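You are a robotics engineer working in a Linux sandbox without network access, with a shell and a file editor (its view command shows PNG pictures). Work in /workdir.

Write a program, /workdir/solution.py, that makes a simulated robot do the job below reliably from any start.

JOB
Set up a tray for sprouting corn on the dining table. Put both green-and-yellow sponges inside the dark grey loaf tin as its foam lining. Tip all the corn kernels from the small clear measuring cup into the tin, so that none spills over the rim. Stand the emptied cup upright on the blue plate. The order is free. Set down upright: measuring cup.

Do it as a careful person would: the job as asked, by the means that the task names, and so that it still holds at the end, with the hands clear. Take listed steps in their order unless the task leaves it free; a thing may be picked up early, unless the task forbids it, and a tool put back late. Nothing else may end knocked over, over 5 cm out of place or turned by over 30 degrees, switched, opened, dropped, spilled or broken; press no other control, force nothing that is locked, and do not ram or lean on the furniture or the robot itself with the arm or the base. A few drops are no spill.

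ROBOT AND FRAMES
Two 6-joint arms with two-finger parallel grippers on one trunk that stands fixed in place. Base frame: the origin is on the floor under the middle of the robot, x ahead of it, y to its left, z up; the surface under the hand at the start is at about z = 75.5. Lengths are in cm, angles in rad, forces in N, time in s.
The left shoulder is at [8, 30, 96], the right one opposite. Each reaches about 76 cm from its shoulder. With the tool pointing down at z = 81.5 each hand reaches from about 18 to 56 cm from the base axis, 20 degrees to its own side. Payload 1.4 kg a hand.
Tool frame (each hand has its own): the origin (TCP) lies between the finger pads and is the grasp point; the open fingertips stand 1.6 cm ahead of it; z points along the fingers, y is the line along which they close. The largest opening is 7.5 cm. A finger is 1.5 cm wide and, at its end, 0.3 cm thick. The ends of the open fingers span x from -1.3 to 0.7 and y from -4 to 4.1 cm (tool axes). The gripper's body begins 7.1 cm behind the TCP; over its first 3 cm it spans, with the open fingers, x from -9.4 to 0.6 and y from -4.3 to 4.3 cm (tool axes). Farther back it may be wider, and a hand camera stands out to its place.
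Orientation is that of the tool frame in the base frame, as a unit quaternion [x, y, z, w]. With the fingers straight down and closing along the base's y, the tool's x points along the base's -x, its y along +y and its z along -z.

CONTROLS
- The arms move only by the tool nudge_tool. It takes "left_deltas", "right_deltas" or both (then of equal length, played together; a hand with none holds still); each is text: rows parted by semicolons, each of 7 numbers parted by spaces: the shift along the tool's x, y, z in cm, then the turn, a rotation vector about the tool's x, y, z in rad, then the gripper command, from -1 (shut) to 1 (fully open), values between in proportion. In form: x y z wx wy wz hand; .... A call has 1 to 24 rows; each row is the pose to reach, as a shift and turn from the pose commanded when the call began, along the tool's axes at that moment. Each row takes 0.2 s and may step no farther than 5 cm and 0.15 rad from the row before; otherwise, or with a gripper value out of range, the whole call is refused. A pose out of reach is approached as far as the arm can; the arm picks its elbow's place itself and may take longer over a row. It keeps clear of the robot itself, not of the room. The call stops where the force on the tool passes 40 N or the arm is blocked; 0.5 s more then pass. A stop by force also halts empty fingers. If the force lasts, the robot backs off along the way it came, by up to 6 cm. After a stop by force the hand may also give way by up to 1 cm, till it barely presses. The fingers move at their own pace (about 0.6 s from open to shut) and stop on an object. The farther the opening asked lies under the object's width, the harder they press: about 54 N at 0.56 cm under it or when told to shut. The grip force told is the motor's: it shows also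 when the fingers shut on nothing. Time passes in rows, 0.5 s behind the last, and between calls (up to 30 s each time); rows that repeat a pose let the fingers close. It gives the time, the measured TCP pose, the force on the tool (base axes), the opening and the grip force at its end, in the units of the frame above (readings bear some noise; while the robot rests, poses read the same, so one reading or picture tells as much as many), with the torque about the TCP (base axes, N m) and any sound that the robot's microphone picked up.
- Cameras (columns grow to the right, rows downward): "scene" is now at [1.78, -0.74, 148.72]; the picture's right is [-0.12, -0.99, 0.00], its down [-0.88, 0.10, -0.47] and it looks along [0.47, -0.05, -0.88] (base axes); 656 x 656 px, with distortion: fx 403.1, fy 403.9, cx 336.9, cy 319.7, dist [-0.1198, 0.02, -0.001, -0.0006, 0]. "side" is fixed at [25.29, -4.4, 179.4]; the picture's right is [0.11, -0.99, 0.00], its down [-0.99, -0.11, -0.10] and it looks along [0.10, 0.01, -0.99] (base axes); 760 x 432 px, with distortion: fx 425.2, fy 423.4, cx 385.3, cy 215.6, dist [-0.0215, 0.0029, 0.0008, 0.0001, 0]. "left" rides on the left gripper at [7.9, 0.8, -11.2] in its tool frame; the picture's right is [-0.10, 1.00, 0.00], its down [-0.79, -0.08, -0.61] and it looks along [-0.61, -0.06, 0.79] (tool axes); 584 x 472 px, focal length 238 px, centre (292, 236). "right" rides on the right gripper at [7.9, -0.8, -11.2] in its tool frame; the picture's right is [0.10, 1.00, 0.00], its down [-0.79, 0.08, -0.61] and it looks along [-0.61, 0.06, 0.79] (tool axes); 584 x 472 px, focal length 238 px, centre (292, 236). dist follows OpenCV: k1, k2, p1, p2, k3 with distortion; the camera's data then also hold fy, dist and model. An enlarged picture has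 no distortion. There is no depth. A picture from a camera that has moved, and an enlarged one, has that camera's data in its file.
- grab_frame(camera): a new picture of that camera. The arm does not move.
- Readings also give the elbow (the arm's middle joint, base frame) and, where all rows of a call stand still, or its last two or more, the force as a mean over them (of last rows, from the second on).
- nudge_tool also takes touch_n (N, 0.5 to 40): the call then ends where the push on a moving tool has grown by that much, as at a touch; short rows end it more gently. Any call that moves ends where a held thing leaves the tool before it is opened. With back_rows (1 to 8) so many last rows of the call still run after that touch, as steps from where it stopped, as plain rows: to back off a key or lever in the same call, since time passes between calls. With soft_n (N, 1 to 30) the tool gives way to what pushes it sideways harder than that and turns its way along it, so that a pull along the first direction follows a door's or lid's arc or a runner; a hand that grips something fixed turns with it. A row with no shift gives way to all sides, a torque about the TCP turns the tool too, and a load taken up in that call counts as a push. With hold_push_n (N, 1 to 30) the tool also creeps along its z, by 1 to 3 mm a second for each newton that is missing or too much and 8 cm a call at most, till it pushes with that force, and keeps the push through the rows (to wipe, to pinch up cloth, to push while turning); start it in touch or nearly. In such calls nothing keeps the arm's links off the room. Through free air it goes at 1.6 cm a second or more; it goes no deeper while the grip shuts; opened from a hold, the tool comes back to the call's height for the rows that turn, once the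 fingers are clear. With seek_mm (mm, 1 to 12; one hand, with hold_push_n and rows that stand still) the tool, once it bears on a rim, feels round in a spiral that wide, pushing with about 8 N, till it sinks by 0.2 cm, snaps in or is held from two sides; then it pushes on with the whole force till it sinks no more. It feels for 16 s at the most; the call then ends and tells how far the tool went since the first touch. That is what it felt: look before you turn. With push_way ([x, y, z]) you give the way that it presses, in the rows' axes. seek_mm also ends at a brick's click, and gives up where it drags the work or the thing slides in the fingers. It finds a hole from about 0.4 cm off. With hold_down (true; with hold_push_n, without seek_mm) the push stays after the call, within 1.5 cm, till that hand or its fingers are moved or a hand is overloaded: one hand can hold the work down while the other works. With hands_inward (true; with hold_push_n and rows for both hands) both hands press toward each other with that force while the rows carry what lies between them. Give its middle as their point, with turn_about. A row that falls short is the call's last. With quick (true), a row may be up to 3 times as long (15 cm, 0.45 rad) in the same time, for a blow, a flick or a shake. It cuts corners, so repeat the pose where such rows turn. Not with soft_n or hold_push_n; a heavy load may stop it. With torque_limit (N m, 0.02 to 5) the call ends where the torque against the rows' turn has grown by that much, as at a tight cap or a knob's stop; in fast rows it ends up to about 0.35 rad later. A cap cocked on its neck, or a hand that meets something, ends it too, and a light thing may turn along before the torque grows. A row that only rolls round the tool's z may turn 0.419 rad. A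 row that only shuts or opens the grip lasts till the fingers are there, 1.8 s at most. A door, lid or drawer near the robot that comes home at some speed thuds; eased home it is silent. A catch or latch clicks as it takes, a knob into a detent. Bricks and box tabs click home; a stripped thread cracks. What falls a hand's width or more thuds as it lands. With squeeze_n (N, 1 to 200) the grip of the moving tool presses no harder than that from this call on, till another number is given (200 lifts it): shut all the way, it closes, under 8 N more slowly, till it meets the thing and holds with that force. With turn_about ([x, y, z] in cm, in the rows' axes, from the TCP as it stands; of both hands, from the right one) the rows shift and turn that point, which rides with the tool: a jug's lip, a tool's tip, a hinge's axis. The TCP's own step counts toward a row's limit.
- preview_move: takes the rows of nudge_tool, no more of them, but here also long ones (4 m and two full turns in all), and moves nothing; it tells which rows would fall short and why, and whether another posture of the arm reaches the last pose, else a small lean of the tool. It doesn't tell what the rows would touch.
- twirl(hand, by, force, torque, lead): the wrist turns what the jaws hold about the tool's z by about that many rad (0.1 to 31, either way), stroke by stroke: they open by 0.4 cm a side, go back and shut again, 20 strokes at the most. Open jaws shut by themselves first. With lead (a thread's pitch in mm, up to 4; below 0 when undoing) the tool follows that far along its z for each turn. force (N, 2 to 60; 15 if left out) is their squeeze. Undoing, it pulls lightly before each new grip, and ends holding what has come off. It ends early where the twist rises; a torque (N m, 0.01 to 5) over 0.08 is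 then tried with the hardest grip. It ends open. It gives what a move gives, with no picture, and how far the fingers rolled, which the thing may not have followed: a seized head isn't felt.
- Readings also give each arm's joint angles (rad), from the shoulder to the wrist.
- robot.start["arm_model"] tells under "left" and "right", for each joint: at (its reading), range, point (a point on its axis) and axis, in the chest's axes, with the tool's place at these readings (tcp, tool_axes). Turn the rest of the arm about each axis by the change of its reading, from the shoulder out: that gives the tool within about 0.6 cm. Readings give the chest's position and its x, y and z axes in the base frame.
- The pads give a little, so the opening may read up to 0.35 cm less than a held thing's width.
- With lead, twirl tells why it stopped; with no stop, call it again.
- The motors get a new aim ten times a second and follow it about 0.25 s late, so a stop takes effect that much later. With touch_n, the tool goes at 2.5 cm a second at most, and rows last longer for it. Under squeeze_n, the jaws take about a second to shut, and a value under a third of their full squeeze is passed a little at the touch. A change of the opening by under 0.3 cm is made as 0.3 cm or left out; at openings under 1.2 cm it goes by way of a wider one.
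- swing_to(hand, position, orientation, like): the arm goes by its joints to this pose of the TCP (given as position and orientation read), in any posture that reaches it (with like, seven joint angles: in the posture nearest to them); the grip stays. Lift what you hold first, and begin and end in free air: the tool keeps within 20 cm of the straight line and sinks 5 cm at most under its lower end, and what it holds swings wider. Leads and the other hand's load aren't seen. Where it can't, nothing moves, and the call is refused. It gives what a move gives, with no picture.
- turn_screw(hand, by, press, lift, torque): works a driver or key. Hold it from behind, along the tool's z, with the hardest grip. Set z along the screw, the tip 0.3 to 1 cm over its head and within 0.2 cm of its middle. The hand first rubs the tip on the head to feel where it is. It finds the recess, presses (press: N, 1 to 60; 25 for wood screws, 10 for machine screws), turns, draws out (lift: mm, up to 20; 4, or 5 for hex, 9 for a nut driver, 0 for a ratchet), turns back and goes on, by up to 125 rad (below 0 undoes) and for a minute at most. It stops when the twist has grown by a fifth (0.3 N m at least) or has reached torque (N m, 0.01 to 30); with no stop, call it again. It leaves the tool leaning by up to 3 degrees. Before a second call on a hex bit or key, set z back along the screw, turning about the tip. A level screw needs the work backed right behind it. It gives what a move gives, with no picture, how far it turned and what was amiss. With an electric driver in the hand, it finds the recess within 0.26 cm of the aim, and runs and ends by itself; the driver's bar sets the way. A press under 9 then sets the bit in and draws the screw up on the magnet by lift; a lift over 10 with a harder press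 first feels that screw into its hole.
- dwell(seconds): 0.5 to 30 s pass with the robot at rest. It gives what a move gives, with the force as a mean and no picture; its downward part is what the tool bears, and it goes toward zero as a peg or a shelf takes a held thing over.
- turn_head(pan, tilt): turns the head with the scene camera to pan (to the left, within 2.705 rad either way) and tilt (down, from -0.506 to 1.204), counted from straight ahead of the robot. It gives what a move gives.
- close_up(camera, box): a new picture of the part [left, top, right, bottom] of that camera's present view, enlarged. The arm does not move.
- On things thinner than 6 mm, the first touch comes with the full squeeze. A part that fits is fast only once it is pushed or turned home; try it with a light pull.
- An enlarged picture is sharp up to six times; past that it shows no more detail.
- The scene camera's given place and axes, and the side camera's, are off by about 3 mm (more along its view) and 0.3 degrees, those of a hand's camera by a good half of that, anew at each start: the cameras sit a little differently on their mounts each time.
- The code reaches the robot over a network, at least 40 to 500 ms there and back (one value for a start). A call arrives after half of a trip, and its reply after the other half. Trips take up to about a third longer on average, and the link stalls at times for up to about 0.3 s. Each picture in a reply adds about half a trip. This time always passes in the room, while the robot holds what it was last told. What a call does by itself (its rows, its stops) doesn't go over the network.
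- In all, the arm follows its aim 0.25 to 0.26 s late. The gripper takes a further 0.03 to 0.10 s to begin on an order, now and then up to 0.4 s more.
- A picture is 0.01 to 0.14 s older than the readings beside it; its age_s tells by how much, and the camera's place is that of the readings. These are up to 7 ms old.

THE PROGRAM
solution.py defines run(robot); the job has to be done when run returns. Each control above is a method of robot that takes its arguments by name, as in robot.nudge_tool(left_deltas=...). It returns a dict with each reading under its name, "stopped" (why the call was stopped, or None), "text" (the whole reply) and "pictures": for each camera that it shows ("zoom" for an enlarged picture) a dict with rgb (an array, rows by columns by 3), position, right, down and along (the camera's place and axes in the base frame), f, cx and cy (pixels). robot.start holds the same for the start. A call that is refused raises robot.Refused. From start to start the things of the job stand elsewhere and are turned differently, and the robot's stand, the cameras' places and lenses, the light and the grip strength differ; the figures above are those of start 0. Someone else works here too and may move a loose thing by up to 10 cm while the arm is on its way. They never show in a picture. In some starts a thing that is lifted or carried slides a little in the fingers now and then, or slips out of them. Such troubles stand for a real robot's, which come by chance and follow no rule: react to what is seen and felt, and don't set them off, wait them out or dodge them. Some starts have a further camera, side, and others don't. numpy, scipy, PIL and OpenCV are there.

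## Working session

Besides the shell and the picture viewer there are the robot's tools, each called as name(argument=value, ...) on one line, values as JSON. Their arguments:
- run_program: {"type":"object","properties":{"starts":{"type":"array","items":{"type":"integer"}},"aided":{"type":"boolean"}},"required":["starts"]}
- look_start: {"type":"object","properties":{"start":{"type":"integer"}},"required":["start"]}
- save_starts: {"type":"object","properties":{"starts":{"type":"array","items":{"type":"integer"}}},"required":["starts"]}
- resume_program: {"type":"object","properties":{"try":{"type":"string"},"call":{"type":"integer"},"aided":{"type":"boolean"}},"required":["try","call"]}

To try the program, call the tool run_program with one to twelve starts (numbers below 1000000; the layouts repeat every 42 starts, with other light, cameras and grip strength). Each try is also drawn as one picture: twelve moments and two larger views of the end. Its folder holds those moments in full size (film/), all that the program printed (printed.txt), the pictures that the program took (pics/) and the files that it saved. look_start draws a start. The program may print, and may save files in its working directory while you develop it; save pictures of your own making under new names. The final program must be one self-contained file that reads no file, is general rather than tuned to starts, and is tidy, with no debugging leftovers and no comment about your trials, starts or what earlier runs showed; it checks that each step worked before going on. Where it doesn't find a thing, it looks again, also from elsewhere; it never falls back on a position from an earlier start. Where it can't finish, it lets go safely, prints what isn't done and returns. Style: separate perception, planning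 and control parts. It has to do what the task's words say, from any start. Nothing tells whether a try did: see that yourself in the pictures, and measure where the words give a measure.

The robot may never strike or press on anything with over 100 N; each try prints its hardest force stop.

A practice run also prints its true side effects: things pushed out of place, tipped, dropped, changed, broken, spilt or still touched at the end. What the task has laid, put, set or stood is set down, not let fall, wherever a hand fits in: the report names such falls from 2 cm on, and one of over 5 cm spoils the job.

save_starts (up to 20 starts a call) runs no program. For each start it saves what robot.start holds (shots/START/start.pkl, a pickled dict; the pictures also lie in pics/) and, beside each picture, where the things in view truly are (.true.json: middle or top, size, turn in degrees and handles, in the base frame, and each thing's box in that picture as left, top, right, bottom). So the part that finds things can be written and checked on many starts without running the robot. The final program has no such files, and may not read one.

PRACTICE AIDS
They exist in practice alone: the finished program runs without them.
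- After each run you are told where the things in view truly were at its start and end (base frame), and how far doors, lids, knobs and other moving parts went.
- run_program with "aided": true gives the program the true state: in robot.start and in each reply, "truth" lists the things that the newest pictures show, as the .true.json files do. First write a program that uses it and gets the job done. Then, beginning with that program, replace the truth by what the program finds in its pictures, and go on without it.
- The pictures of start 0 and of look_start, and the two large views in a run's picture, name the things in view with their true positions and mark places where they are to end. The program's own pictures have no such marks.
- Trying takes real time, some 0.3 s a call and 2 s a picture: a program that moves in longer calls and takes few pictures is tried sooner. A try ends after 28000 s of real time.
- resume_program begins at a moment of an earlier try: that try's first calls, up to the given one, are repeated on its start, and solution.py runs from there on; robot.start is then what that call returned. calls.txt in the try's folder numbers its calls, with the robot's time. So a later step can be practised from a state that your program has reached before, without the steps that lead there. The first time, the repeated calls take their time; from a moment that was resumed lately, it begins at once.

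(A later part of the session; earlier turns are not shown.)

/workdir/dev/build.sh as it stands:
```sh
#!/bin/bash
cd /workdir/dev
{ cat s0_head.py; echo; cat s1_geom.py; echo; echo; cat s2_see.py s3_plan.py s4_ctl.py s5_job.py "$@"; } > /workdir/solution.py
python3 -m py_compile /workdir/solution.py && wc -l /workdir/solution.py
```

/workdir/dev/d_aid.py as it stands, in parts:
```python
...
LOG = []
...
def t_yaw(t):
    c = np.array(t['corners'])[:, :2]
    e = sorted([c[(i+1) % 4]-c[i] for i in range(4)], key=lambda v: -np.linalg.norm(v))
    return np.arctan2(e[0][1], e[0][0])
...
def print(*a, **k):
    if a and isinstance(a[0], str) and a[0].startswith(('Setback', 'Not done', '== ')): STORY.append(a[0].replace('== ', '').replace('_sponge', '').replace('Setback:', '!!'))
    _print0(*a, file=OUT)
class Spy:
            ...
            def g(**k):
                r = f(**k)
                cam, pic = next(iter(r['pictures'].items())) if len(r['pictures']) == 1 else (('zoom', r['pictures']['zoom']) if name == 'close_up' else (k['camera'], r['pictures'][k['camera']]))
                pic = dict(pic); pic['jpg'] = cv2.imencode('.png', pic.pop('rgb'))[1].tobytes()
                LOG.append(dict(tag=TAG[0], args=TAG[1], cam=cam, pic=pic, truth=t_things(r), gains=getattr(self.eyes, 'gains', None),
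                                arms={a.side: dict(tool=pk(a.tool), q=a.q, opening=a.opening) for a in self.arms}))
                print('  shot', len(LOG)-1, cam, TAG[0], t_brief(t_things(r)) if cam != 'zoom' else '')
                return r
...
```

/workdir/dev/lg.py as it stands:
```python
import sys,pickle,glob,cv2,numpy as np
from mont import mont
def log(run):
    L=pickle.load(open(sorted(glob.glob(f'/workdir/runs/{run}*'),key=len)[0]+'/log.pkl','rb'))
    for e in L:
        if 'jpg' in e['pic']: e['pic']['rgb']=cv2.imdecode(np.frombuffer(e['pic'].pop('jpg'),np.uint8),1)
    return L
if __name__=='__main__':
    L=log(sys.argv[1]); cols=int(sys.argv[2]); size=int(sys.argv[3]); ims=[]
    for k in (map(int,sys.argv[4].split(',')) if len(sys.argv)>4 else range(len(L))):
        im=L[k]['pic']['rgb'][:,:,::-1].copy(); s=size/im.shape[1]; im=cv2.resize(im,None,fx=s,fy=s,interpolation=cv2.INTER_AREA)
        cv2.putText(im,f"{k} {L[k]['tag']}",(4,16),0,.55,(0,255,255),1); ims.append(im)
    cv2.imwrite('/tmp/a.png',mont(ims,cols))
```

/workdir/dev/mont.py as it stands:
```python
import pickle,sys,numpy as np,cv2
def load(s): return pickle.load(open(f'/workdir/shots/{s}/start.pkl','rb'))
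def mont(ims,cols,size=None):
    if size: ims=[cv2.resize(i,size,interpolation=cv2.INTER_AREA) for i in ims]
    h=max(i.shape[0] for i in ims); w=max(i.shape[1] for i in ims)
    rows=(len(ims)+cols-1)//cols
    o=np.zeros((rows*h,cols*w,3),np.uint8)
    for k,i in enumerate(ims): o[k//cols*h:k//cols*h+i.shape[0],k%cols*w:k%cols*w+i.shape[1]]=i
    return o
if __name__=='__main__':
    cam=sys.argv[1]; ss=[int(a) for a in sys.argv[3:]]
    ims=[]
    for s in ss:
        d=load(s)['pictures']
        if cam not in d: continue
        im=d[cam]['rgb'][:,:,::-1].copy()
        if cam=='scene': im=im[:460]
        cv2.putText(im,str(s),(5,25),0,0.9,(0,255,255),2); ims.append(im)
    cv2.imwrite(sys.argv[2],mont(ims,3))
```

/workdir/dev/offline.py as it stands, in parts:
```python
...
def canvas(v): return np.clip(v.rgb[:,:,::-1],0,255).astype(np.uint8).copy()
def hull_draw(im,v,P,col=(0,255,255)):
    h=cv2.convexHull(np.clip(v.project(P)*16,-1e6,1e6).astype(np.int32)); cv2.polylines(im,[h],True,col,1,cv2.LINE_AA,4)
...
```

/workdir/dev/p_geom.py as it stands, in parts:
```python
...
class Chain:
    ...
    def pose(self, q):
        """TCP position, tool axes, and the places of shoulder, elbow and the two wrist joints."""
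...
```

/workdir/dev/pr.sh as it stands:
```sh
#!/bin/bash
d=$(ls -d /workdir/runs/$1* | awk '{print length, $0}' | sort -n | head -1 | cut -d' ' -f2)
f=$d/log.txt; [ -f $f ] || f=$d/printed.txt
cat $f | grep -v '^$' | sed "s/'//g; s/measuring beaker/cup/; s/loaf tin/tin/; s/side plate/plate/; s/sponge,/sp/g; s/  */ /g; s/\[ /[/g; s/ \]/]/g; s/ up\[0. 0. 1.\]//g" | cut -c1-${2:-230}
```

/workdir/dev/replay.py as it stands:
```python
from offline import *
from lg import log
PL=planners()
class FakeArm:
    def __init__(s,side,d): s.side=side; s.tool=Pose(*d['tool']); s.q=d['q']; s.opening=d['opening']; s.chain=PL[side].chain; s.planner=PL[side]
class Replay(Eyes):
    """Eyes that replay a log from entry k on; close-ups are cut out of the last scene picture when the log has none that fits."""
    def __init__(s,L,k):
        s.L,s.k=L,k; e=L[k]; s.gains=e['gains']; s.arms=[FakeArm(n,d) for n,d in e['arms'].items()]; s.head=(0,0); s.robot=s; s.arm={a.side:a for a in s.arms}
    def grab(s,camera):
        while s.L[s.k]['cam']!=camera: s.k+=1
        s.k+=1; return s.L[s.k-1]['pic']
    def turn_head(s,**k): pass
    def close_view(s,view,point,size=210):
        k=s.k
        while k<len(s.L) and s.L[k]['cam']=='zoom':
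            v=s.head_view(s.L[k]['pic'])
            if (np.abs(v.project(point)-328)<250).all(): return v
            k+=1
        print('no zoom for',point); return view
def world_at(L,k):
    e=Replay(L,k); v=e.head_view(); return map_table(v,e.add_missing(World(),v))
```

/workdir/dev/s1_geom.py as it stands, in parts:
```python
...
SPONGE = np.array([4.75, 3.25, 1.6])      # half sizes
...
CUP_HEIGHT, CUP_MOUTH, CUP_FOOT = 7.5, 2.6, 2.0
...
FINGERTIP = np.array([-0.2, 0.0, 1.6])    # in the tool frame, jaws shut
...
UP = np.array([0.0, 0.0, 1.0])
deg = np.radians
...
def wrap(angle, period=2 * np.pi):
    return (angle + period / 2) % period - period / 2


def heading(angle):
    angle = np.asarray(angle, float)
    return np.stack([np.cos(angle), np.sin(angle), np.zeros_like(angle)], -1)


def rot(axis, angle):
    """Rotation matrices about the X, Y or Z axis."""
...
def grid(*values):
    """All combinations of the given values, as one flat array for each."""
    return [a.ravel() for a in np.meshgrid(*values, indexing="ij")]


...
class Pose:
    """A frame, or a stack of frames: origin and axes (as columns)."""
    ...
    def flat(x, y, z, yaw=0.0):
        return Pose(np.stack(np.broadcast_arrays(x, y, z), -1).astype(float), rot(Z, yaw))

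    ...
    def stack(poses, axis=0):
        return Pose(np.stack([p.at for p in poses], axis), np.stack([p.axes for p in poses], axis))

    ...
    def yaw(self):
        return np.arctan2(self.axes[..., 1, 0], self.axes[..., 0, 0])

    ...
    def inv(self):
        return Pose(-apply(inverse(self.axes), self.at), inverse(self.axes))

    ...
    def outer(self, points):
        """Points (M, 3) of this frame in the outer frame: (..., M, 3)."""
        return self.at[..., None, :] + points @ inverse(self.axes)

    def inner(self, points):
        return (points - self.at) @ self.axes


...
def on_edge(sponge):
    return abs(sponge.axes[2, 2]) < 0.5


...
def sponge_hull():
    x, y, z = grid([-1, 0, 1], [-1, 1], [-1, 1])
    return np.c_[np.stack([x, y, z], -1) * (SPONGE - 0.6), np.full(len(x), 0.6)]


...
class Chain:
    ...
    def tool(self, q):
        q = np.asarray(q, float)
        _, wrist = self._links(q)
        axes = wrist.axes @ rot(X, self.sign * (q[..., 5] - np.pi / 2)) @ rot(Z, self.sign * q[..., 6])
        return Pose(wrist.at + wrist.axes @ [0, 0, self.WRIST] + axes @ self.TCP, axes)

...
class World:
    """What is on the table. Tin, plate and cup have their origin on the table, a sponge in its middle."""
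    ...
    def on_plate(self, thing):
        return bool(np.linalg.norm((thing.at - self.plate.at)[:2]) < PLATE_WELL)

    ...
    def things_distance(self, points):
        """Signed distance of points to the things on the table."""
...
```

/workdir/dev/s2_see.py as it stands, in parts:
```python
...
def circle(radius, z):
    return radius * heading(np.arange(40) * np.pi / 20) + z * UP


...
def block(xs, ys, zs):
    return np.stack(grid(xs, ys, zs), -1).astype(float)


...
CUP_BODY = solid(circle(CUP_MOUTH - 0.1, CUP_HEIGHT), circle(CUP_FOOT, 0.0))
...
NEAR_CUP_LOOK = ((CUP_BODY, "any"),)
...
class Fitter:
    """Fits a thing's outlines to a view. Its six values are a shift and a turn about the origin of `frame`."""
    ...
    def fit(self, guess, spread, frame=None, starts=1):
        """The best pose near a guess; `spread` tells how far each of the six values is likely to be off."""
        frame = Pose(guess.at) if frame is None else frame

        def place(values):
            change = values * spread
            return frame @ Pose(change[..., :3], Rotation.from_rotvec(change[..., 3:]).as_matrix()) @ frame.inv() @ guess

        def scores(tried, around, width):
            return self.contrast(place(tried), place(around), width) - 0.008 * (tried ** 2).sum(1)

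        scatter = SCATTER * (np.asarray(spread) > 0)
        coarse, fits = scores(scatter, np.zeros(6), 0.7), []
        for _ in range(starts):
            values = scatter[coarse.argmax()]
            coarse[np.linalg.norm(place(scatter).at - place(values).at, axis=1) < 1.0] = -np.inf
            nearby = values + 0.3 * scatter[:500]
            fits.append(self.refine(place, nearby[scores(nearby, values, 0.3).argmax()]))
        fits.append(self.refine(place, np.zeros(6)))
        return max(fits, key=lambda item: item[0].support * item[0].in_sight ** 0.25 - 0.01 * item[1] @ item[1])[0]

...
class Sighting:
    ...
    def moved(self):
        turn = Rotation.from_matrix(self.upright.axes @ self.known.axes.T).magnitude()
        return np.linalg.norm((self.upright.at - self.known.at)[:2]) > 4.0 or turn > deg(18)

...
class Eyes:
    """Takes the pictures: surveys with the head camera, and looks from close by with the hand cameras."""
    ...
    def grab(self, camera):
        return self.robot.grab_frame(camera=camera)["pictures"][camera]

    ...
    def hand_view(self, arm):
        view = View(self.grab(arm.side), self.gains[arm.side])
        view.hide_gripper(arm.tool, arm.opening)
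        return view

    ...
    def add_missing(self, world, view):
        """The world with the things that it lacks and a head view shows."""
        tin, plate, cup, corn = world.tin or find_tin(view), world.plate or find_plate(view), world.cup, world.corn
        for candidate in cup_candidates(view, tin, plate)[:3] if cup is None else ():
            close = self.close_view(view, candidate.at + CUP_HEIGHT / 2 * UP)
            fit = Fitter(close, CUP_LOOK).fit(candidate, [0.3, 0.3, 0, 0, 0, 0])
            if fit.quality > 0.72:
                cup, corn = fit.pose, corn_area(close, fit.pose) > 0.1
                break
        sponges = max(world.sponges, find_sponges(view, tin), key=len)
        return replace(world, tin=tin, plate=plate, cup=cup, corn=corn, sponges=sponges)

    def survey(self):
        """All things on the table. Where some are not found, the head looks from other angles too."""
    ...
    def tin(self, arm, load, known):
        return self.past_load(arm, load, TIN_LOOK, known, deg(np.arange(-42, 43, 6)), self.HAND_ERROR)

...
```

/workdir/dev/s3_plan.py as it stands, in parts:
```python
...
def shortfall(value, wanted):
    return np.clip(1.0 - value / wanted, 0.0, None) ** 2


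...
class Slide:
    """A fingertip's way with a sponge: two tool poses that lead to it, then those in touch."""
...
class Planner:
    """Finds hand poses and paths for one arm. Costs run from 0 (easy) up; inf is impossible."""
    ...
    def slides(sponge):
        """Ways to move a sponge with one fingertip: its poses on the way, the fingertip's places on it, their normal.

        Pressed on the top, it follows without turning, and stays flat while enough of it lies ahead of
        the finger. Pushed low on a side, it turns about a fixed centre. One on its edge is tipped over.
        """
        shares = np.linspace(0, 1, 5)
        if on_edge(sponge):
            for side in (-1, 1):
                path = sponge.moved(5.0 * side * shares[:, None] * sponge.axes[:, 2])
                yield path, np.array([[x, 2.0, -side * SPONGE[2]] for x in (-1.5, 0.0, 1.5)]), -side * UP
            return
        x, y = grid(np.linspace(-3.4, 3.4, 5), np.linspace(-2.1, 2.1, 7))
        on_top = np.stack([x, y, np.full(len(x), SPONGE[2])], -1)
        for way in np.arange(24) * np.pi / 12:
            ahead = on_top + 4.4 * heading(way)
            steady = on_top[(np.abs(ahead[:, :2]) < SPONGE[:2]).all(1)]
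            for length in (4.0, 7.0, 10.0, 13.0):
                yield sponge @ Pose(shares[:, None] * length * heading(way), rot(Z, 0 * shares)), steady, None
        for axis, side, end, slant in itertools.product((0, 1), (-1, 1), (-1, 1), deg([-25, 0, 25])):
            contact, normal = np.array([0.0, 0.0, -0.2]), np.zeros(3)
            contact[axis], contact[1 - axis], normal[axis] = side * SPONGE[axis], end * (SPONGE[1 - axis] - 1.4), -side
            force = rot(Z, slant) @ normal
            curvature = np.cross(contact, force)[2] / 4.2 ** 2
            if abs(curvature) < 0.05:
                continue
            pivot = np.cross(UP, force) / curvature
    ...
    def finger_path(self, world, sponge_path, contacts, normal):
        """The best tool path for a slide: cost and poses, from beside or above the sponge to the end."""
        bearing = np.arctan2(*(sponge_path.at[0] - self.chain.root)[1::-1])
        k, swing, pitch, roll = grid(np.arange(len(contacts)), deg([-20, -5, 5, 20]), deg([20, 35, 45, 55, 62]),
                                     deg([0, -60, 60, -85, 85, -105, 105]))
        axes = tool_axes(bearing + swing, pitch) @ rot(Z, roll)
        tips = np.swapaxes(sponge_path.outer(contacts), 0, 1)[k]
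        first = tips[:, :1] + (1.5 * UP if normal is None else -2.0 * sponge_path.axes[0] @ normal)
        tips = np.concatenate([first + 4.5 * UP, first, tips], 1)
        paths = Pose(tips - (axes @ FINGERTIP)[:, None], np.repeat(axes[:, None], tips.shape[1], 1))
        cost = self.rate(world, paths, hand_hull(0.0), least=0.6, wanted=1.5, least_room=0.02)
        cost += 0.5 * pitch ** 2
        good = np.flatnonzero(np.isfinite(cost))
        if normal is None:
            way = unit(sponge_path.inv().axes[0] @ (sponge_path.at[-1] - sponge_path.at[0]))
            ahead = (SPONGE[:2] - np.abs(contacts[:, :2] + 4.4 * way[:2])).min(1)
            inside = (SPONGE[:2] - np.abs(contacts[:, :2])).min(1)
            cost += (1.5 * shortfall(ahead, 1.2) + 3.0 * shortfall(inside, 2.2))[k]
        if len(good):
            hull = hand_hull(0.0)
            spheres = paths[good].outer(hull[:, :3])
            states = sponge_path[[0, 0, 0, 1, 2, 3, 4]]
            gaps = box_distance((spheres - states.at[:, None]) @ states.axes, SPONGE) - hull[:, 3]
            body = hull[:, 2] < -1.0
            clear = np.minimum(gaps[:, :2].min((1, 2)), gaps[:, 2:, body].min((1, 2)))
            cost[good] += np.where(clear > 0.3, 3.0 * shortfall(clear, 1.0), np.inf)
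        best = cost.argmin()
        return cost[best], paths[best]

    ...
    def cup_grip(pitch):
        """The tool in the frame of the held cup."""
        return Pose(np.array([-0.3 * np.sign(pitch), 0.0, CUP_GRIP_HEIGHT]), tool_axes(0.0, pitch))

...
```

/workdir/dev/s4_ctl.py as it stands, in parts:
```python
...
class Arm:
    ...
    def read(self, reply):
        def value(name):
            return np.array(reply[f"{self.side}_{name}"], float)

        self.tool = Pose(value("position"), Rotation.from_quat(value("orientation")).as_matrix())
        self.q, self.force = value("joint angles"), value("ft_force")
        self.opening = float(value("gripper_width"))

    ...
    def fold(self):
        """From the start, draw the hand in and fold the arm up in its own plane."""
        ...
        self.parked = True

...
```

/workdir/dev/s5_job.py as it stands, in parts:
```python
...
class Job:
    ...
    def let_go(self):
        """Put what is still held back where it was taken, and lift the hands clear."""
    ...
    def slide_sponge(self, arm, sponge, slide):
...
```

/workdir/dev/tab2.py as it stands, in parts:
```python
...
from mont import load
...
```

View /tmp/a.png

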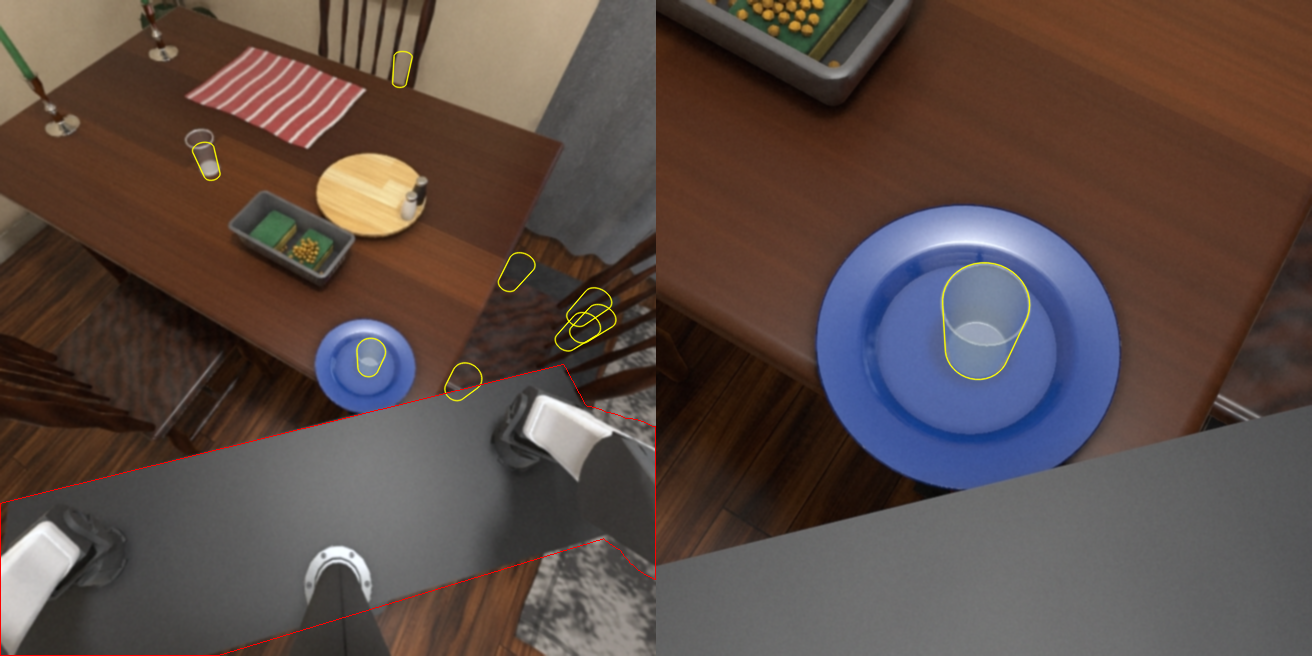

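```bash
cd /workdir/dev; python3 - <<'EOF'
s=open('s3_plan.py').read()
s=s.replace("for x in (-1.5, 0.0, 1.5)]), -side * UP","for x in (-1.5, 0.0, 1.5)]), side * UP")
s=s.replace("""        x, y = grid(np.linspace(-3.4, 3.4, 5), np.linspace(-2.1, 2.1, 7))
        on_top = np.stack([x, y, np.full(len(x), SPONGE[2])], -1)
        for way in np.arange(24) * np.pi / 12:
            ahead = on_top + 4.4 * heading(way)
            steady = on_top[(np.abs(ahead[:, :2]) < SPONGE[:2]).all(1)]
            for length in (4.0, 7.0, 10.0, 13.0):
""","""        on_top = block(np.linspace(-2.4, 2.4, 7), [-1.1, -0.55, 0.0, 0.55, 1.1], [SPONGE[2]])
        for way in np.arange(24) * np.pi / 12:
            ahead = on_top + 3.2 * heading(way)
            steady = on_top[(np.abs(ahead[:, :2]) < SPONGE[:2]).all(1) & (np.abs(on_top @ heading(way + np.pi / 2)) < 1.7)]
            for length in (4.0, 7.0, 10.0):
""")
s=s.replace("deg([20, 35, 45, 55, 62]),\n                                     deg([0, -60, 60, -85, 85, -105, 105]))","deg([20, 35, 50, 62, 70]),\n                                     deg([0, -60, 60, -85, 85, -105, 105]))")
s=s.replace("""            ahead = (SPONGE[:2] - np.abs(contacts[:, :2] + 4.4 * way[:2])).min(1)
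            inside = (SPONGE[:2] - np.abs(contacts[:, :2])).min(1)
            cost += (1.5 * shortfall(ahead, 1.2) + 3.0 * shortfall(inside, 2.2))[k]
""","""            ahead = (SPONGE[:2] - np.abs(contacts[:, :2] + 3.2 * way[:2])).min(1)
            inside = (SPONGE[:2] - np.abs(contacts[:, :2])).min(1)
            cost += (shortfall(ahead, 1.2) + 3.0 * shortfall(inside, 3.2) + 0.3 * np.cross(contacts, way)[:, 2] ** 2)[k]
""")
open('s3_plan.py','w').write(s)
s=open('s2_see.py').read()
s=s.replace("            if fit.quality > 0.72:","            if fit.quality > (0.5 if plate and World(plate=plate).on_plate(fit.pose) else 0.72):")
open('s2_see.py','w').write(s)
EOF
cat > d_push.py <<'EOF'


def true_sponge(near):
    th = [t for t in LOG[-1]['truth'] if t['name'] == 'sponge']
    t = min(th, key=lambda t: np.linalg.norm(np.array(t['centre'])[:2] - near[:2]))
    c = t['centre']
    if c[2] > 78: return Pose(np.array(c, float), rot(Z, t_yaw(t)) @ rot(X, np.pi / 2))
    return Pose.flat(c[0], c[1], c[2], t_yaw(t))

def experiment(robot):
    job = Job(robot); arm = job.arms['left']; pl = arm.planner
    for a in job.arms.values(): a.fold()
    job.survey()
    sp = true_sponge(np.array([80., 20, 0])); others = replace(job.world, sponges=()); hub = np.array([68., 23, 77.1]) + (job.world.tin.at - [57.3, 2.1, 75.5])
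    rng = np.random.default_rng(int(sp.at[0] * 10)); hull = sponge_hull()
    for n in range(16):
        options = []
        far = np.linalg.norm((sp.at - hub)[:2])
        for path, contacts, normal in pl.slides(sp):
            gaps = (others.things_distance(path.outer(hull[:, :3])) - hull[:, 3]).min(1)
            if gaps[1:].min() > 2 and others.top(path.at).min() > 8 and (on_edge(sp) or (normal is None) == (far > 5 or n % 4 == 3)):
                options.append((np.linalg.norm((path.at[-1] - hub)[:2]) + rng.random() * 4, path, contacts, normal))
        options.sort(key=lambda o: o[0])
        for _, path, contacts, normal in options:
            if n % 4 == 3 and normal is None:
                side = np.sign((hub - sp.at) @ sp.axes[:, 1])
                path = sp.moved(np.linspace(0, 5, 5)[:, None] * side * sp.axes[:, 1]); contacts = np.array([[0, side * 2.3, 1.6]])
            cost, tools = pl.finger_path(others, path, contacts, normal)
            if np.isfinite(cost): break
        else:
            print('RES none'); break
        job.world = replace(others, sponges=(sp,))
        try: job.slide_sponge(arm, sp, Slide(tools, normal is None, path[-1]))
        except Setback as why: print('RES', why); job.let_go()
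        job.eyes.grab('left'); new = true_sponge(sp.at)
        print(f"RES {'topple' if on_edge(sp) else 'drag' if normal is None else 'push'} contact {sp.inner(tools[2].outer(FINGERTIP[None]))[0]} pitch {np.degrees(np.arccos(-tools.axes[0][2,2])):.0f} planned {sp.inner(path.at[-1])} {np.degrees(wrap(path.yaw[-1]-sp.yaw)):.0f} got {sp.inner(new.at)} {np.degrees(wrap(new.yaw-sp.yaw, np.pi)):.0f}")
        sp = new
_run0 = experiment
EOF
./build.sh d_aid.py d_push.py; python3 t16.py 0 1 3 5 6 10 12 17 18 24 25 26 34 36 40
```

```text
1738 /workdir/solution.py
0 r carry tilt35 u4 yaw90 z2.5 (1.2s) | l drag [-7.  2.] 0 (1.8s) | l drag [-2. 10.] 0 (1.9s) | l carry tilt50 u-5 yaw-90 z2.8 (0.9s)
1 r carry tilt30 u4 yaw-90 z2.5 (1.2s) | l drag [-9.  3.] 0 (1.8s) | l carry tilt45 u-5 yaw90 z2.5 (0.9s)
3 r carry tilt45 u4 yaw90 z2.5 (0.9s) | l drag [-9.  4.] 0 (0.9s) | l carry tilt50 u-4 yaw-90 z3.8 (0.7s)
5 r push [ 1. -3.] 35 (1.8s) | r carry tilt35 u4 yaw-90 z2.5 (1.3s) | r drag [-6. -8.] 0 (4.2s) | r drag [-4. -2.] 0 (2.9s) | r carry tilt35 u-5 yaw0 z3.4 (0.7s)
6 l carry tilt30 u4 yaw90 z2.5 (0.8s) | l drag [-7.  7.] 0 (0.9s) | l drag [-6. -3.] 0 (2.6s) | l carry tilt45 u-5 yaw90 z2.5 (0.8s)
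10 l carry tilt40 u4 yaw-90 z2.5 (1.0s) | l push [-1. -3.] 35 (0.6s) | l drag [-6.  8.] 0 (1.8s) | l carry tilt45 u-5 yaw90 z2.5 (0.8s)
12 l carry tilt40 u4 yaw-90 z2.5 (1.0s) | l push [ 0. -5.] 65 (0.5s) | l drag [-7.  7.] 0 (2.7s) | l carry tilt45 u-5 yaw-90 z2.5 (0.8s)
17 r carry tilt40 u-4 yaw-90 z2.5 (0.9s) | l push [-2. -4.] 50 (0.6s) | l drag [-8.  5.] 0 (1.2s) | l carry tilt45 u5 yaw-90 z2.5 (0.7s)
18 l carry tilt50 u-4 yaw89 z4.2 (0.4s) | l drag [-9.  4.] 0 (0.9s) | l push [2. 4.] -50 (0.8s) | l carry tilt50 u5 yaw-90 z3.8 (0.8s)
24 r carry tilt25 u-4 yaw-90 z2.8 (1.2s) | r drag [-9. -4.] 0 (2.2s) | r drag [-4. -1.] 0 (2.0s) | STUCK
25 r push [ 1. -3.] 35 (1.1s) | r carry tilt40 u4 yaw-90 z2.5 (1.4s) | r push [0. 3.] -35 (0.8s) | r drag [-9. -4.] 0 (1.3s) | r carry tilt40 u-5 yaw0 z3.3 (0.8s)
26 l carry tilt40 u4 yaw90 z2.5 (0.6s) | l drag [-9.  4.] 0 (1.9s) | l carry tilt50 u-4 yaw-90 z3.2 (0.6s)
34 r carry tilt40 u4 yaw-90 z2.5 (1.3s) | r push [1. 4.] -50 (0.5s) | r drag [-9. -4.] 0 (0.8s) | r carry tilt40 u-5 yaw0 z3.4 (0.7s)
36 r carry tilt20 u4 yaw-90 z2.5 (1.2s) | r drag [ 0. -4.] 0 (1.5s) | r carry tilt40 u-5 yaw0 z3.4 (0.7s)
40 r carry tilt40 u4 yaw90 z2.5 (1.1s) | l drag [-8.  6.] 0 (0.9s) | l drag [-6.  4.] 0 (1.7s) | l carry tilt50 u-4 yaw-90 z3.1 (0.8s)
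```

run_program(starts=[6], aided=true)

```text
start 6: the program ran to its end; ended at 243 s after 159 calls; force stops 0; side effects: none; picture: runs/014_start6/film.png
truly, at the start (base frame, cm): sponge middle [42.8, 8.0, 77.1]; loaf tin middle [57.3, 2.1, 79.0], turned -135.0 degrees; sponge middle [75.8, 22.2, 77.1]; measuring beaker middle [52.2, -16.5, 79.3], turned -59.0 degrees; side plate middle [29.0, -6.6, 76.6], turned 53.0 degrees; salt shaker middle [59.3, -24.9, 81.5], turned -135.0 degrees; pepper shaker middle [62.9, -28.5, 81.5], turned -135.0 degrees; serving turntable middle [68.6, -19.1, 77.7], turned to -0.0 degrees (shut 0.0, open 360.0)
truly, at the end (base frame, cm): sponge middle [42.8, 8.0, 77.1]; loaf tin middle [57.3, 2.1, 79.0], turned -135.0 degrees; sponge middle [75.6, 20.1, 78.8]; measuring beaker middle [52.2, -16.5, 79.3], turned -59.0 degrees; side plate middle [29.0, -6.6, 76.6], turned 53.0 degrees; juice glass middle [88.4, 17.7, 80.0], turned -135.0 degrees; serving turntable middle [68.6, -19.1, 77.7], turned to -0.0 degrees (shut 0.0, open 360.0)
truly, parts that move: serving turntable turns from 0 (shut) to 360 (open) degrees: -0 at the start, -0 to -0 on the way, -0 at the end
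slide slide slide slide slide slide slide slide slide slide slide slide slide slide slide slide
```

```bash
cd /workdir/dev; for r in 014_start6; do ./pr.sh $r | grep "RES\|Error\|Setback"; echo; done
```

```text
RES drag contact [0. 0. 1.6] pitch 50 planned [4.95 -4.95 0.] 0 got [4.17 -4.35 0.] 6
RES push contact [-3.35 3.25 -0.2] pitch 35 planned [-0.36 -1.34 0.] 20 got [-0.14 -0.85 0.] 18
RES push contact [-3.35 3.25 -0.2] pitch 35 planned [0.32 -1.8 0.] 20 got [0.84 -1.7 0.] 23
RES drag contact [-0. 2.3 1.6] pitch 35 planned [0. 5. 0.] 0 got [-0.28 3.5 1.7] -17
RES topple contact [1.5 2. -1.6] pitch 35 planned [-0. -0. 5.] 0 got [0.06 -1.7 4.9] 1
RES drag contact [-0. -0.55 1.6] pitch 50 planned [3.5 6.06 0.] 0 got [2.58 5.46 0.] -1
RES push contact [3.35 -3.25 -0.2] pitch 35 planned [-0.32 1.8 0.] 20 got [-0.34 1.29 0.] 19
RES drag contact [0. 2.3 1.6] pitch 35 planned [-0. 5. 0.] 0 got [-0.06 3.26 1.7] -8
RES topple contact [-1.5 2. -1.6] pitch 35 planned [-0. -0. 5.] 0 got [0.02 -1.7 4.87] -0
RES push contact [-4.75 1.85 -0.2] pitch 50 planned [1.61 0.43 0.] -20 got [2.69 0.99 0.] -10
RES push contact [-3.35 -3.25 -0.2] pitch 50 planned [0.95 3.02 0.] -35 got [1.18 2.21 0.] -42
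RES drag contact [-0. -2.3 1.6] pitch 50 planned [-0. -5. 0.] 0 got [-0.73 -2.31 1.7] 10
RES topple contact [-1.5 2. -1.6] pitch 50 planned [-0. -0. 5.] 0 got [0.13 -1.7 4.58] 1
RES drag contact [0.8 0.55 1.6] pitch 50 planned [0. -10. 0.] 0 got [0.15 -4.17 1.7] 4
RES topple contact [-1.5 2. -1.6] pitch 50 planned [0. -0. 5.] 0 got [0.05 -1.7 4.88] 0
RES drag contact [0. -2.3 1.6] pitch 50 planned [0. -5. 0.] 0 got [-0.06 -3.45 1.7] 5
```

```bash
cd /workdir/dev; ./pr.sh 014_start6 | grep fits | tr '\n' ' ' | sed 's/fits//g'; echo; ./pr.sh 012_start0 200 | awk '/== take_cup/{f=1} f{print; n++} /let_go/&&f{exit}' | grep -v "shot.*left" | sed 's/\[(sp.*(cup/(cup/'
```

```text
  [(0.98, 0.8), (0.61, 0.76)]   [(0.99, 0.64), (0.47, 0.69)]   [(0.98, 0.69), (0.55, 0.68)]   [(0.99, 0.62), (0.49, 0.65)]   [(0.88, 0.61), (0.54, 0.61)]   [(0.81, 0.57), (0.58, 0.57)]   [(1.0, 1.0), (0.55, 1.0)]   [(0.96, 0.7), (0.48, 0.74)]   [(0.63, 0.97), (0.99, 0.95)]   [(0.62, 0.94), (1.0, 0.85)]   [(0.96, 1.0), (0.51, 1.0)]   [(0.86, 0.7), (0.54, 0.71)]   [(0.87, 0.69), (0.53, 0.68)]   [(0.87, 0.65), (0.55, 0.65)]   [(0.93, 1.0), (0.54, 1.0)]   [(0.9, 0.8), (0.4, 0.87)]   [(0.63, 1.0), (0.97, 1.0)]   [(0.56, 0.96), (0.98, 0.92)]   [(0.86, 0.44), (0.65, 0.33)]   [(0.68, 0.19), (0.31, 0.4)]   [(0.92, 0.86), (0.55, 0.87)]   [(0.91, 0.86), (0.42, 0.86)]   [(0.9, 1.0), (0.65, 0.88)]   [(0.87, 0.72), (0.39, 0.81)]   [(0.61, 0.86), (1.0, 0.76)]   [(0.65, 0.87), (1.0, 0.77)]   [(0.99, 0.88), (0.73, 0.8)]   [(0.97, 0.64), (0.53, 0.66)]   [(0.61, 0.84), (1.0, 0.78)]   [(0.65, 0.81), (1.0, 0.72)]   [(1.0, 1.0), (0.66, 0.9)]   [(0.99, 0.74), (0.49, 0.76)] 
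== take_cup ([0.3 0. 5.3] yaw180 up[-0.67 0. -0.74], [49.93 -21.86 75.5] yaw-105)
 t168.9 right n1 at[27.39 -44.63 133.14] off[-0.05 0.04 0.06] [0.3 0.2 -0.3] F[-0.6 -0.8 -2.2] w7.48 gf0.0 room0.64
 t176.4 right n28 at[50.09 -22.46 90.44] off[0.24 -0.31 0.64] [-0.3 -0.9 -0.2] F[0.1 -1.2 1.4] w7.48 gf0.0 room0.34
 shot 34 right cup (cup, [49.4, -22.0, 79.3], 0, 39.0), (plate, [29.1, -14.3, 76.6], 0, 3
 fits [(1.0, 1.0)]
 -> cup (0.1s) seen [49.88 -22.14 76.11] yaw-105 up[-0. -0. 1.] upright [49.85 -22.17 76.11] shift [-0.07 -0.31 0.61] moved False
 t178.4 right n2 at[49.71 -22.57 86.37] off[0.17 -0.41 0.6] [-0.7 -0.7 -0.1] F[2.6 -0.1 1.6] w7.48 gf0.0 room0.35
 shot 35 right cup (cup, [49.4, -22.0, 79.3], 0, 39.0), (plate, [29.1, -14.3, 76.6], 0, 3
 fits [(1.0, 1.0)]
 -> cup (0.1s) seen [49.78 -22.37 76.11] yaw-105 up[0. -0. 1.] upright [49.81 -22.38 76.11] shift [-0.11 -0.52 0.61] moved False
 t180.5 right n2 at[49.69 -22.37 81.42] off[0.13 -0.11 0.61] [-0.6 -1. 0.1] F[0.7 -0.5 2.4] w7.48 gf0.1 room0.35
 shot 36 right cup (cup, [49.4, -22.0, 79.3], 0, 39.0), (plate, [29.1, -14.3, 76.6], 0, 3
 fits [(0.96, 0.85)]
 -> cup (0.1s) seen [49.65 -22.48 76.14] yaw-105 up[0.01 -0.01 1.] upright [49.68 -22.53 76.14] shift [-0.25 -0.67 0.64] moved False
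 t184.3 right n1 at[49.54 -22.32 81.13] off[-0.02 -0.06 0.32] [-0.4 -0.5 -0.2] F[0.2 -0.5 0.9] w4.56 gf12.2 room0.35
 t186.0 right n4 at[49.21 -22.35 89.92] off[-0.33 -0.03 -0.71] [0.1 1.3 0.1] F[1.7 -1. -2.9] w4.56 gf12.9 room0.34
 shot 37 right held_cup (cup, [49.0, -22.0, 88.1], 2, 41.0), (plate, [29.1, -14.3, 76.6],
 fits [(0.78, 0.81)]
 -> held_cup (0.1s) [-3.85 0.1 4.48] yaw-180 up[0.72 0. -0.69]
== pour ([0.59 -0.11 5.88] yaw-180 up[-0.72 0. -0.69])
 t189.1 right n7 at[57.63 -11.06 91.05] off[-0.07 -0.12 0.17] [0.1 -0.6 -0.1] F[-11.7 -0.1 -0.8] w4.56 gf12.4 room0.14
 shot 38 right tin (cup, [57.5, -10.8, 88.9], 4, 46.0), (plate, [29.1, -14.3, 76.6], 0, 3
 fits [(0.97, 0.72)]
 -> tin (0.1s) seen [57.76 -4.55 76.64] yaw43 up[0. -0.05 1.] upright [57.82 -5.26 76.34] shift [-0.25 -0.5 0.84] moved False
 t193.2 right n12 at[57.91 -11.16 87.82] off[-0.15 -0.26 -0.94] [-0.1 1.6 -0.3] F[7.5 2.7 0.6] w4.55 gf12.5 room0.50
 t196.4 right n11 at[57.64 -10.17 87.52] off[-0.22 -0.15 -1.05] [-0.3 1.4 -0.] F[8.9 4.6 -1.3] w4.55 gf12.5 room0.67
 t199.5 right n11 at[57.29 -9.49 87.] off[-0.06 -0.21 -0.84] [-0.1 1.2 0.4] F[4.8 1.9 -0.3] w4.55 gf12.0 room0.57
 t202.7 right n11 at[56.49 -8.51 87.7] off[0.15 -0.09 0.51] [0.4 -0.1 0.1] F[0.6 -0.4 1.7] w4.55 gf12.1 room0.41
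 t204.6 right n5 at[55.8 -8.38 86.3] off[0.13 -0.18 0.43] [0.4 -0.2 -0.4] F[-0.1 -1.5 2.8] w4.55 gf12.6 room0.28
 t212.2 right n24 at[57.17 -11.09 90.52] off[0.04 0.17 0.07] [-0.8 -0.4 0.3] F[2.6 -0.9 0.8] w4.55 gf12.0 room0.11
 shot 39 right held_cup (cup, [56.9, -10.6, 88.4], 3, 45.0), (plate, [29.1, -14.3, 76.6],
 fits [(1.0, 0.74)]
 -> held_cup (0.1s) [-4.08 0.01 2.34] yaw180 up[0.78 0. -0.62]
== stand_cup ([-0.7 -0.03 4.65] yaw-180 up[-0.78 0. -0.62])
Setback: no way to the plate.
== let_go ()
```

```bash
cd /workdir/dev; cat > t24.py <<'EOF'
from replay import *
ims=[]
for run in ('012_start0','012_start1','012_start25'):
    L=log(run)
    for k,e in enumerate(L):
        if e['tag']=='held_cup' and len(ims)<9:
            R=Replay(L,k); arm=R.arm[e['cam']]; held=Pose(*e['args'][1]); v=R.hand_view(arm)
            f=Fitter(v,NEAR_CUP_LOOK).fit(arm.tool@held,Eyes.CUP_SLIP,arm.tool,3)
            im=canvas(v); im=(255*(im/255.)**0.6).astype(np.uint8); hull_draw(im,v,(arm.tool@held).outer(CUP_BODY),(0,0,255)); hull_draw(im,v,f.pose.outer(CUP_BODY))
            t=[t for t in e['truth'] if 'beaker' in t['name']][0]
            print(run,k,(arm.tool.inv()@f.pose).at,round(f.support,2),'true c - tcp',np.array(t['centre'])-arm.tool.at,'fit',f.pose.outer(3.75*UP[None])[0]-arm.tool.at,t['tilt'],np.degrees(np.arccos(f.pose.axes[2,2])).round())
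            ims.append(im[120:420,130:470])
cv2.imwrite('/tmp/a.png',mont(ims,4))
EOF
python3 t24.py
```

```text
012_start0 37 [-3.85  0.1   4.48] 0.78 true c - tcp [-0.21  0.35 -1.82] fit [ 0.15  0.4  -2.17] 2 5.0
012_start0 39 [-4.08  0.01  2.34] 1.0 true c - tcp [-0.27  0.49 -2.12] fit [-0.11 -0.79 -0.82] 3 6.0
012_start0 45 [-3.33  0.04  4.1 ] 0.72 true c - tcp [-0.19  0.65 -2.24] fit [ 0.1   0.25 -1.53] 1 1.0
012_start0 47 [-3.19  0.02  3.89] 0.96 true c - tcp [-0.22  0.7  -2.41] fit [ 0.06  0.13 -1.28] 2 0.0
012_start0 50 [-3.05  0.    3.75] 0.81 true c - tcp [-0.2   0.16 -2.31] fit [ 0.04  0.14 -1.07] 2 2.0
012_start1 34 [-3.45  0.07  4.33] 0.87 true c - tcp [ 0.   -0.06 -0.69] fit [ 0.13  0.65 -1.79] 1 5.0
012_start1 36 [-3.98  0.08  4.72] 0.89 true c - tcp [-0.05  0.   -0.85] fit [ 0.28  0.79 -2.39] 4 3.0
012_start1 39 [-4.16  0.07  5.  ] 0.82 true c - tcp [ 0.04  0.33 -0.63] fit [ 0.27  1.1  -2.69] 6 2.0
012_start25 41 [-3.57 -0.07  3.46] 1.0 true c - tcp [ 0.13 -0.14 -1.52] fit [ 0.04 -0.01 -1.23] 1 8.0
```

View /tmp/a.png

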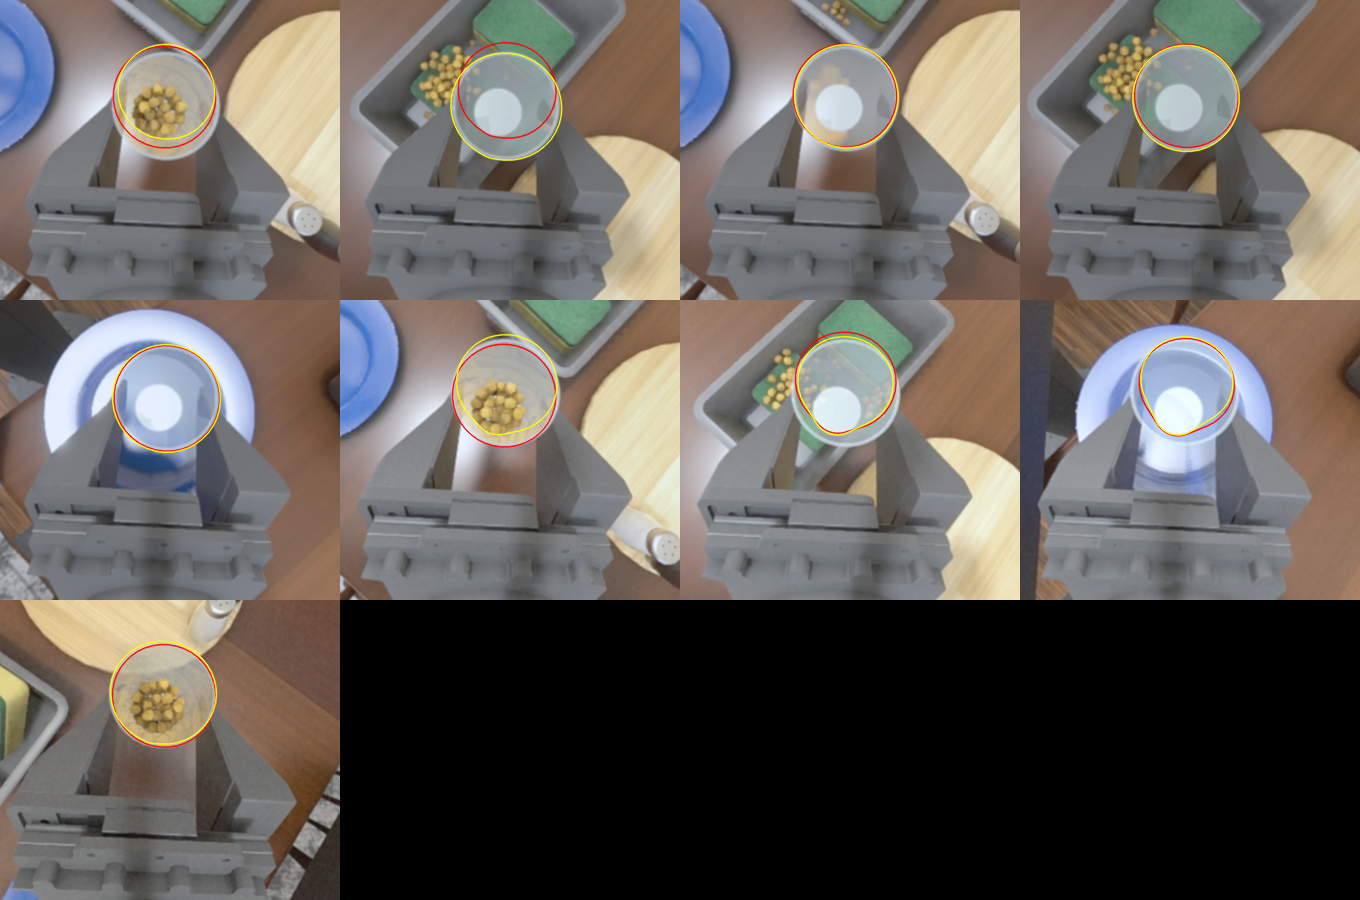

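```bash
cd /workdir/dev; cat > t24.py <<'EOF'
from replay import *
import offline
ims=[]
LOOK=((CUP_BODY,'any'),(circle(CUP_MOUTH-0.1,CUP_HEIGHT),'any'),(circle(float(sys.argv[1]),0.3),'any'))
for run in ('012_start0','012_start1','012_start25','012_start12','011_start2'):
    L=log(run)
    for k,e in enumerate(L):
        if e['tag']=='held_cup':
            R=Replay(L,k); arm=R.arm[e['cam']]; held=Pose(*e['args'][1]); v=R.hand_view(arm)
            held=Planner.cup_grip(deg(-42 if held.at[0]<0 else 57)).inv()
            t0=time.time(); f=Fitter(v,LOOK).fit(arm.tool@held,Eyes.CUP_SLIP,arm.tool,8)
            im=canvas(v); im=(255*(im/255.)**0.6).astype(np.uint8)
            for m,_ in LOOK: hull_draw(im,v,f.pose.outer(m))
            t=[t for t in e['truth'] if 'beaker' in t['name']][0]; g=(arm.tool.inv()@f.pose).inv()
            print(run,k,'grip',g.at,'pitch %.0f'%np.degrees(np.arctan2(g.axes[0,2],-g.axes[2,2])),round(f.support,2),'true dz %.2f'%(t['centre'][2]-arm.tool.at[2]),'%.1fs'%(time.time()-t0))
            ims.append(im[140:380,170:430])
cv2.imwrite('/tmp/a.png',mont(ims,6))
EOF
sed -i 's/coarse\[np.linalg.norm(place(scatter).at - place(values).at, axis=1) < 1.0\] = -np.inf/coarse[np.linalg.norm(scatter - values, axis=1) < 1.3] = -np.inf/' s2_see.py; python3 t24.py 1.85
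```

```text
012_start0 37 grip [ 0.62 -0.22  6.43] pitch -47 0.84 true dz -1.82 0.2s
012_start0 39 grip [-0.12 -0.01  4.91] pitch -40 1.0 true dz -2.12 0.2s
012_start0 45 grip [ 0.23 -0.05  5.1 ] pitch -40 0.87 true dz -2.24 0.2s
012_start0 47 grip [ 0.24 -0.04  5.17] pitch -40 1.0 true dz -2.41 0.2s
012_start0 50 grip [ 0.2  -0.01  4.96] pitch -40 0.89 true dz -2.31 0.2s
012_start1 34 grip [ 0.4  -0.06  4.73] pitch -44 0.84 true dz -0.69 0.2s
012_start1 36 grip [ 0.58 -0.11  5.5 ] pitch -46 0.97 true dz -0.85 0.2s
012_start1 39 grip [0.4  0.01 5.53] pitch -44 0.74 true dz -0.63 0.2s
012_start25 41 grip [0.58 0.04 5.36] pitch -38 0.93 true dz -1.52 0.2s
012_start25 43 grip [0.29 0.1  4.89] pitch -41 1.0 true dz -1.57 0.2s
012_start25 49 grip [0.1  0.14 5.35] pitch -42 1.0 true dz -2.10 0.2s
012_start25 51 grip [0.1  0.13 5.31] pitch -43 1.0 true dz -2.14 0.2s
012_start25 54 grip [0.25 0.12 5.68] pitch -44 0.98 true dz -2.19 0.2s
012_start12 42 grip [ 0.38 -0.07  4.9 ] pitch -43 0.85 true dz -1.52 0.2s
012_start12 44 grip [0.32 0.09 5.04] pitch -42 1.0 true dz -2.15 0.2s
012_start12 47 grip [0.51 0.05 5.7 ] pitch -43 0.77 true dz -1.61 0.2s
011_start2 29 grip [-0.    0.01  5.26] pitch 58 0.63 true dz -1.18 0.2s
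011_start2 31 grip [0.13 0.08 5.25] pitch 56 0.65 true dz -2.16 0.2s
011_start2 34 grip [0.07 0.05 5.27] pitch 55 0.76 true dz -1.15 0.2s
```

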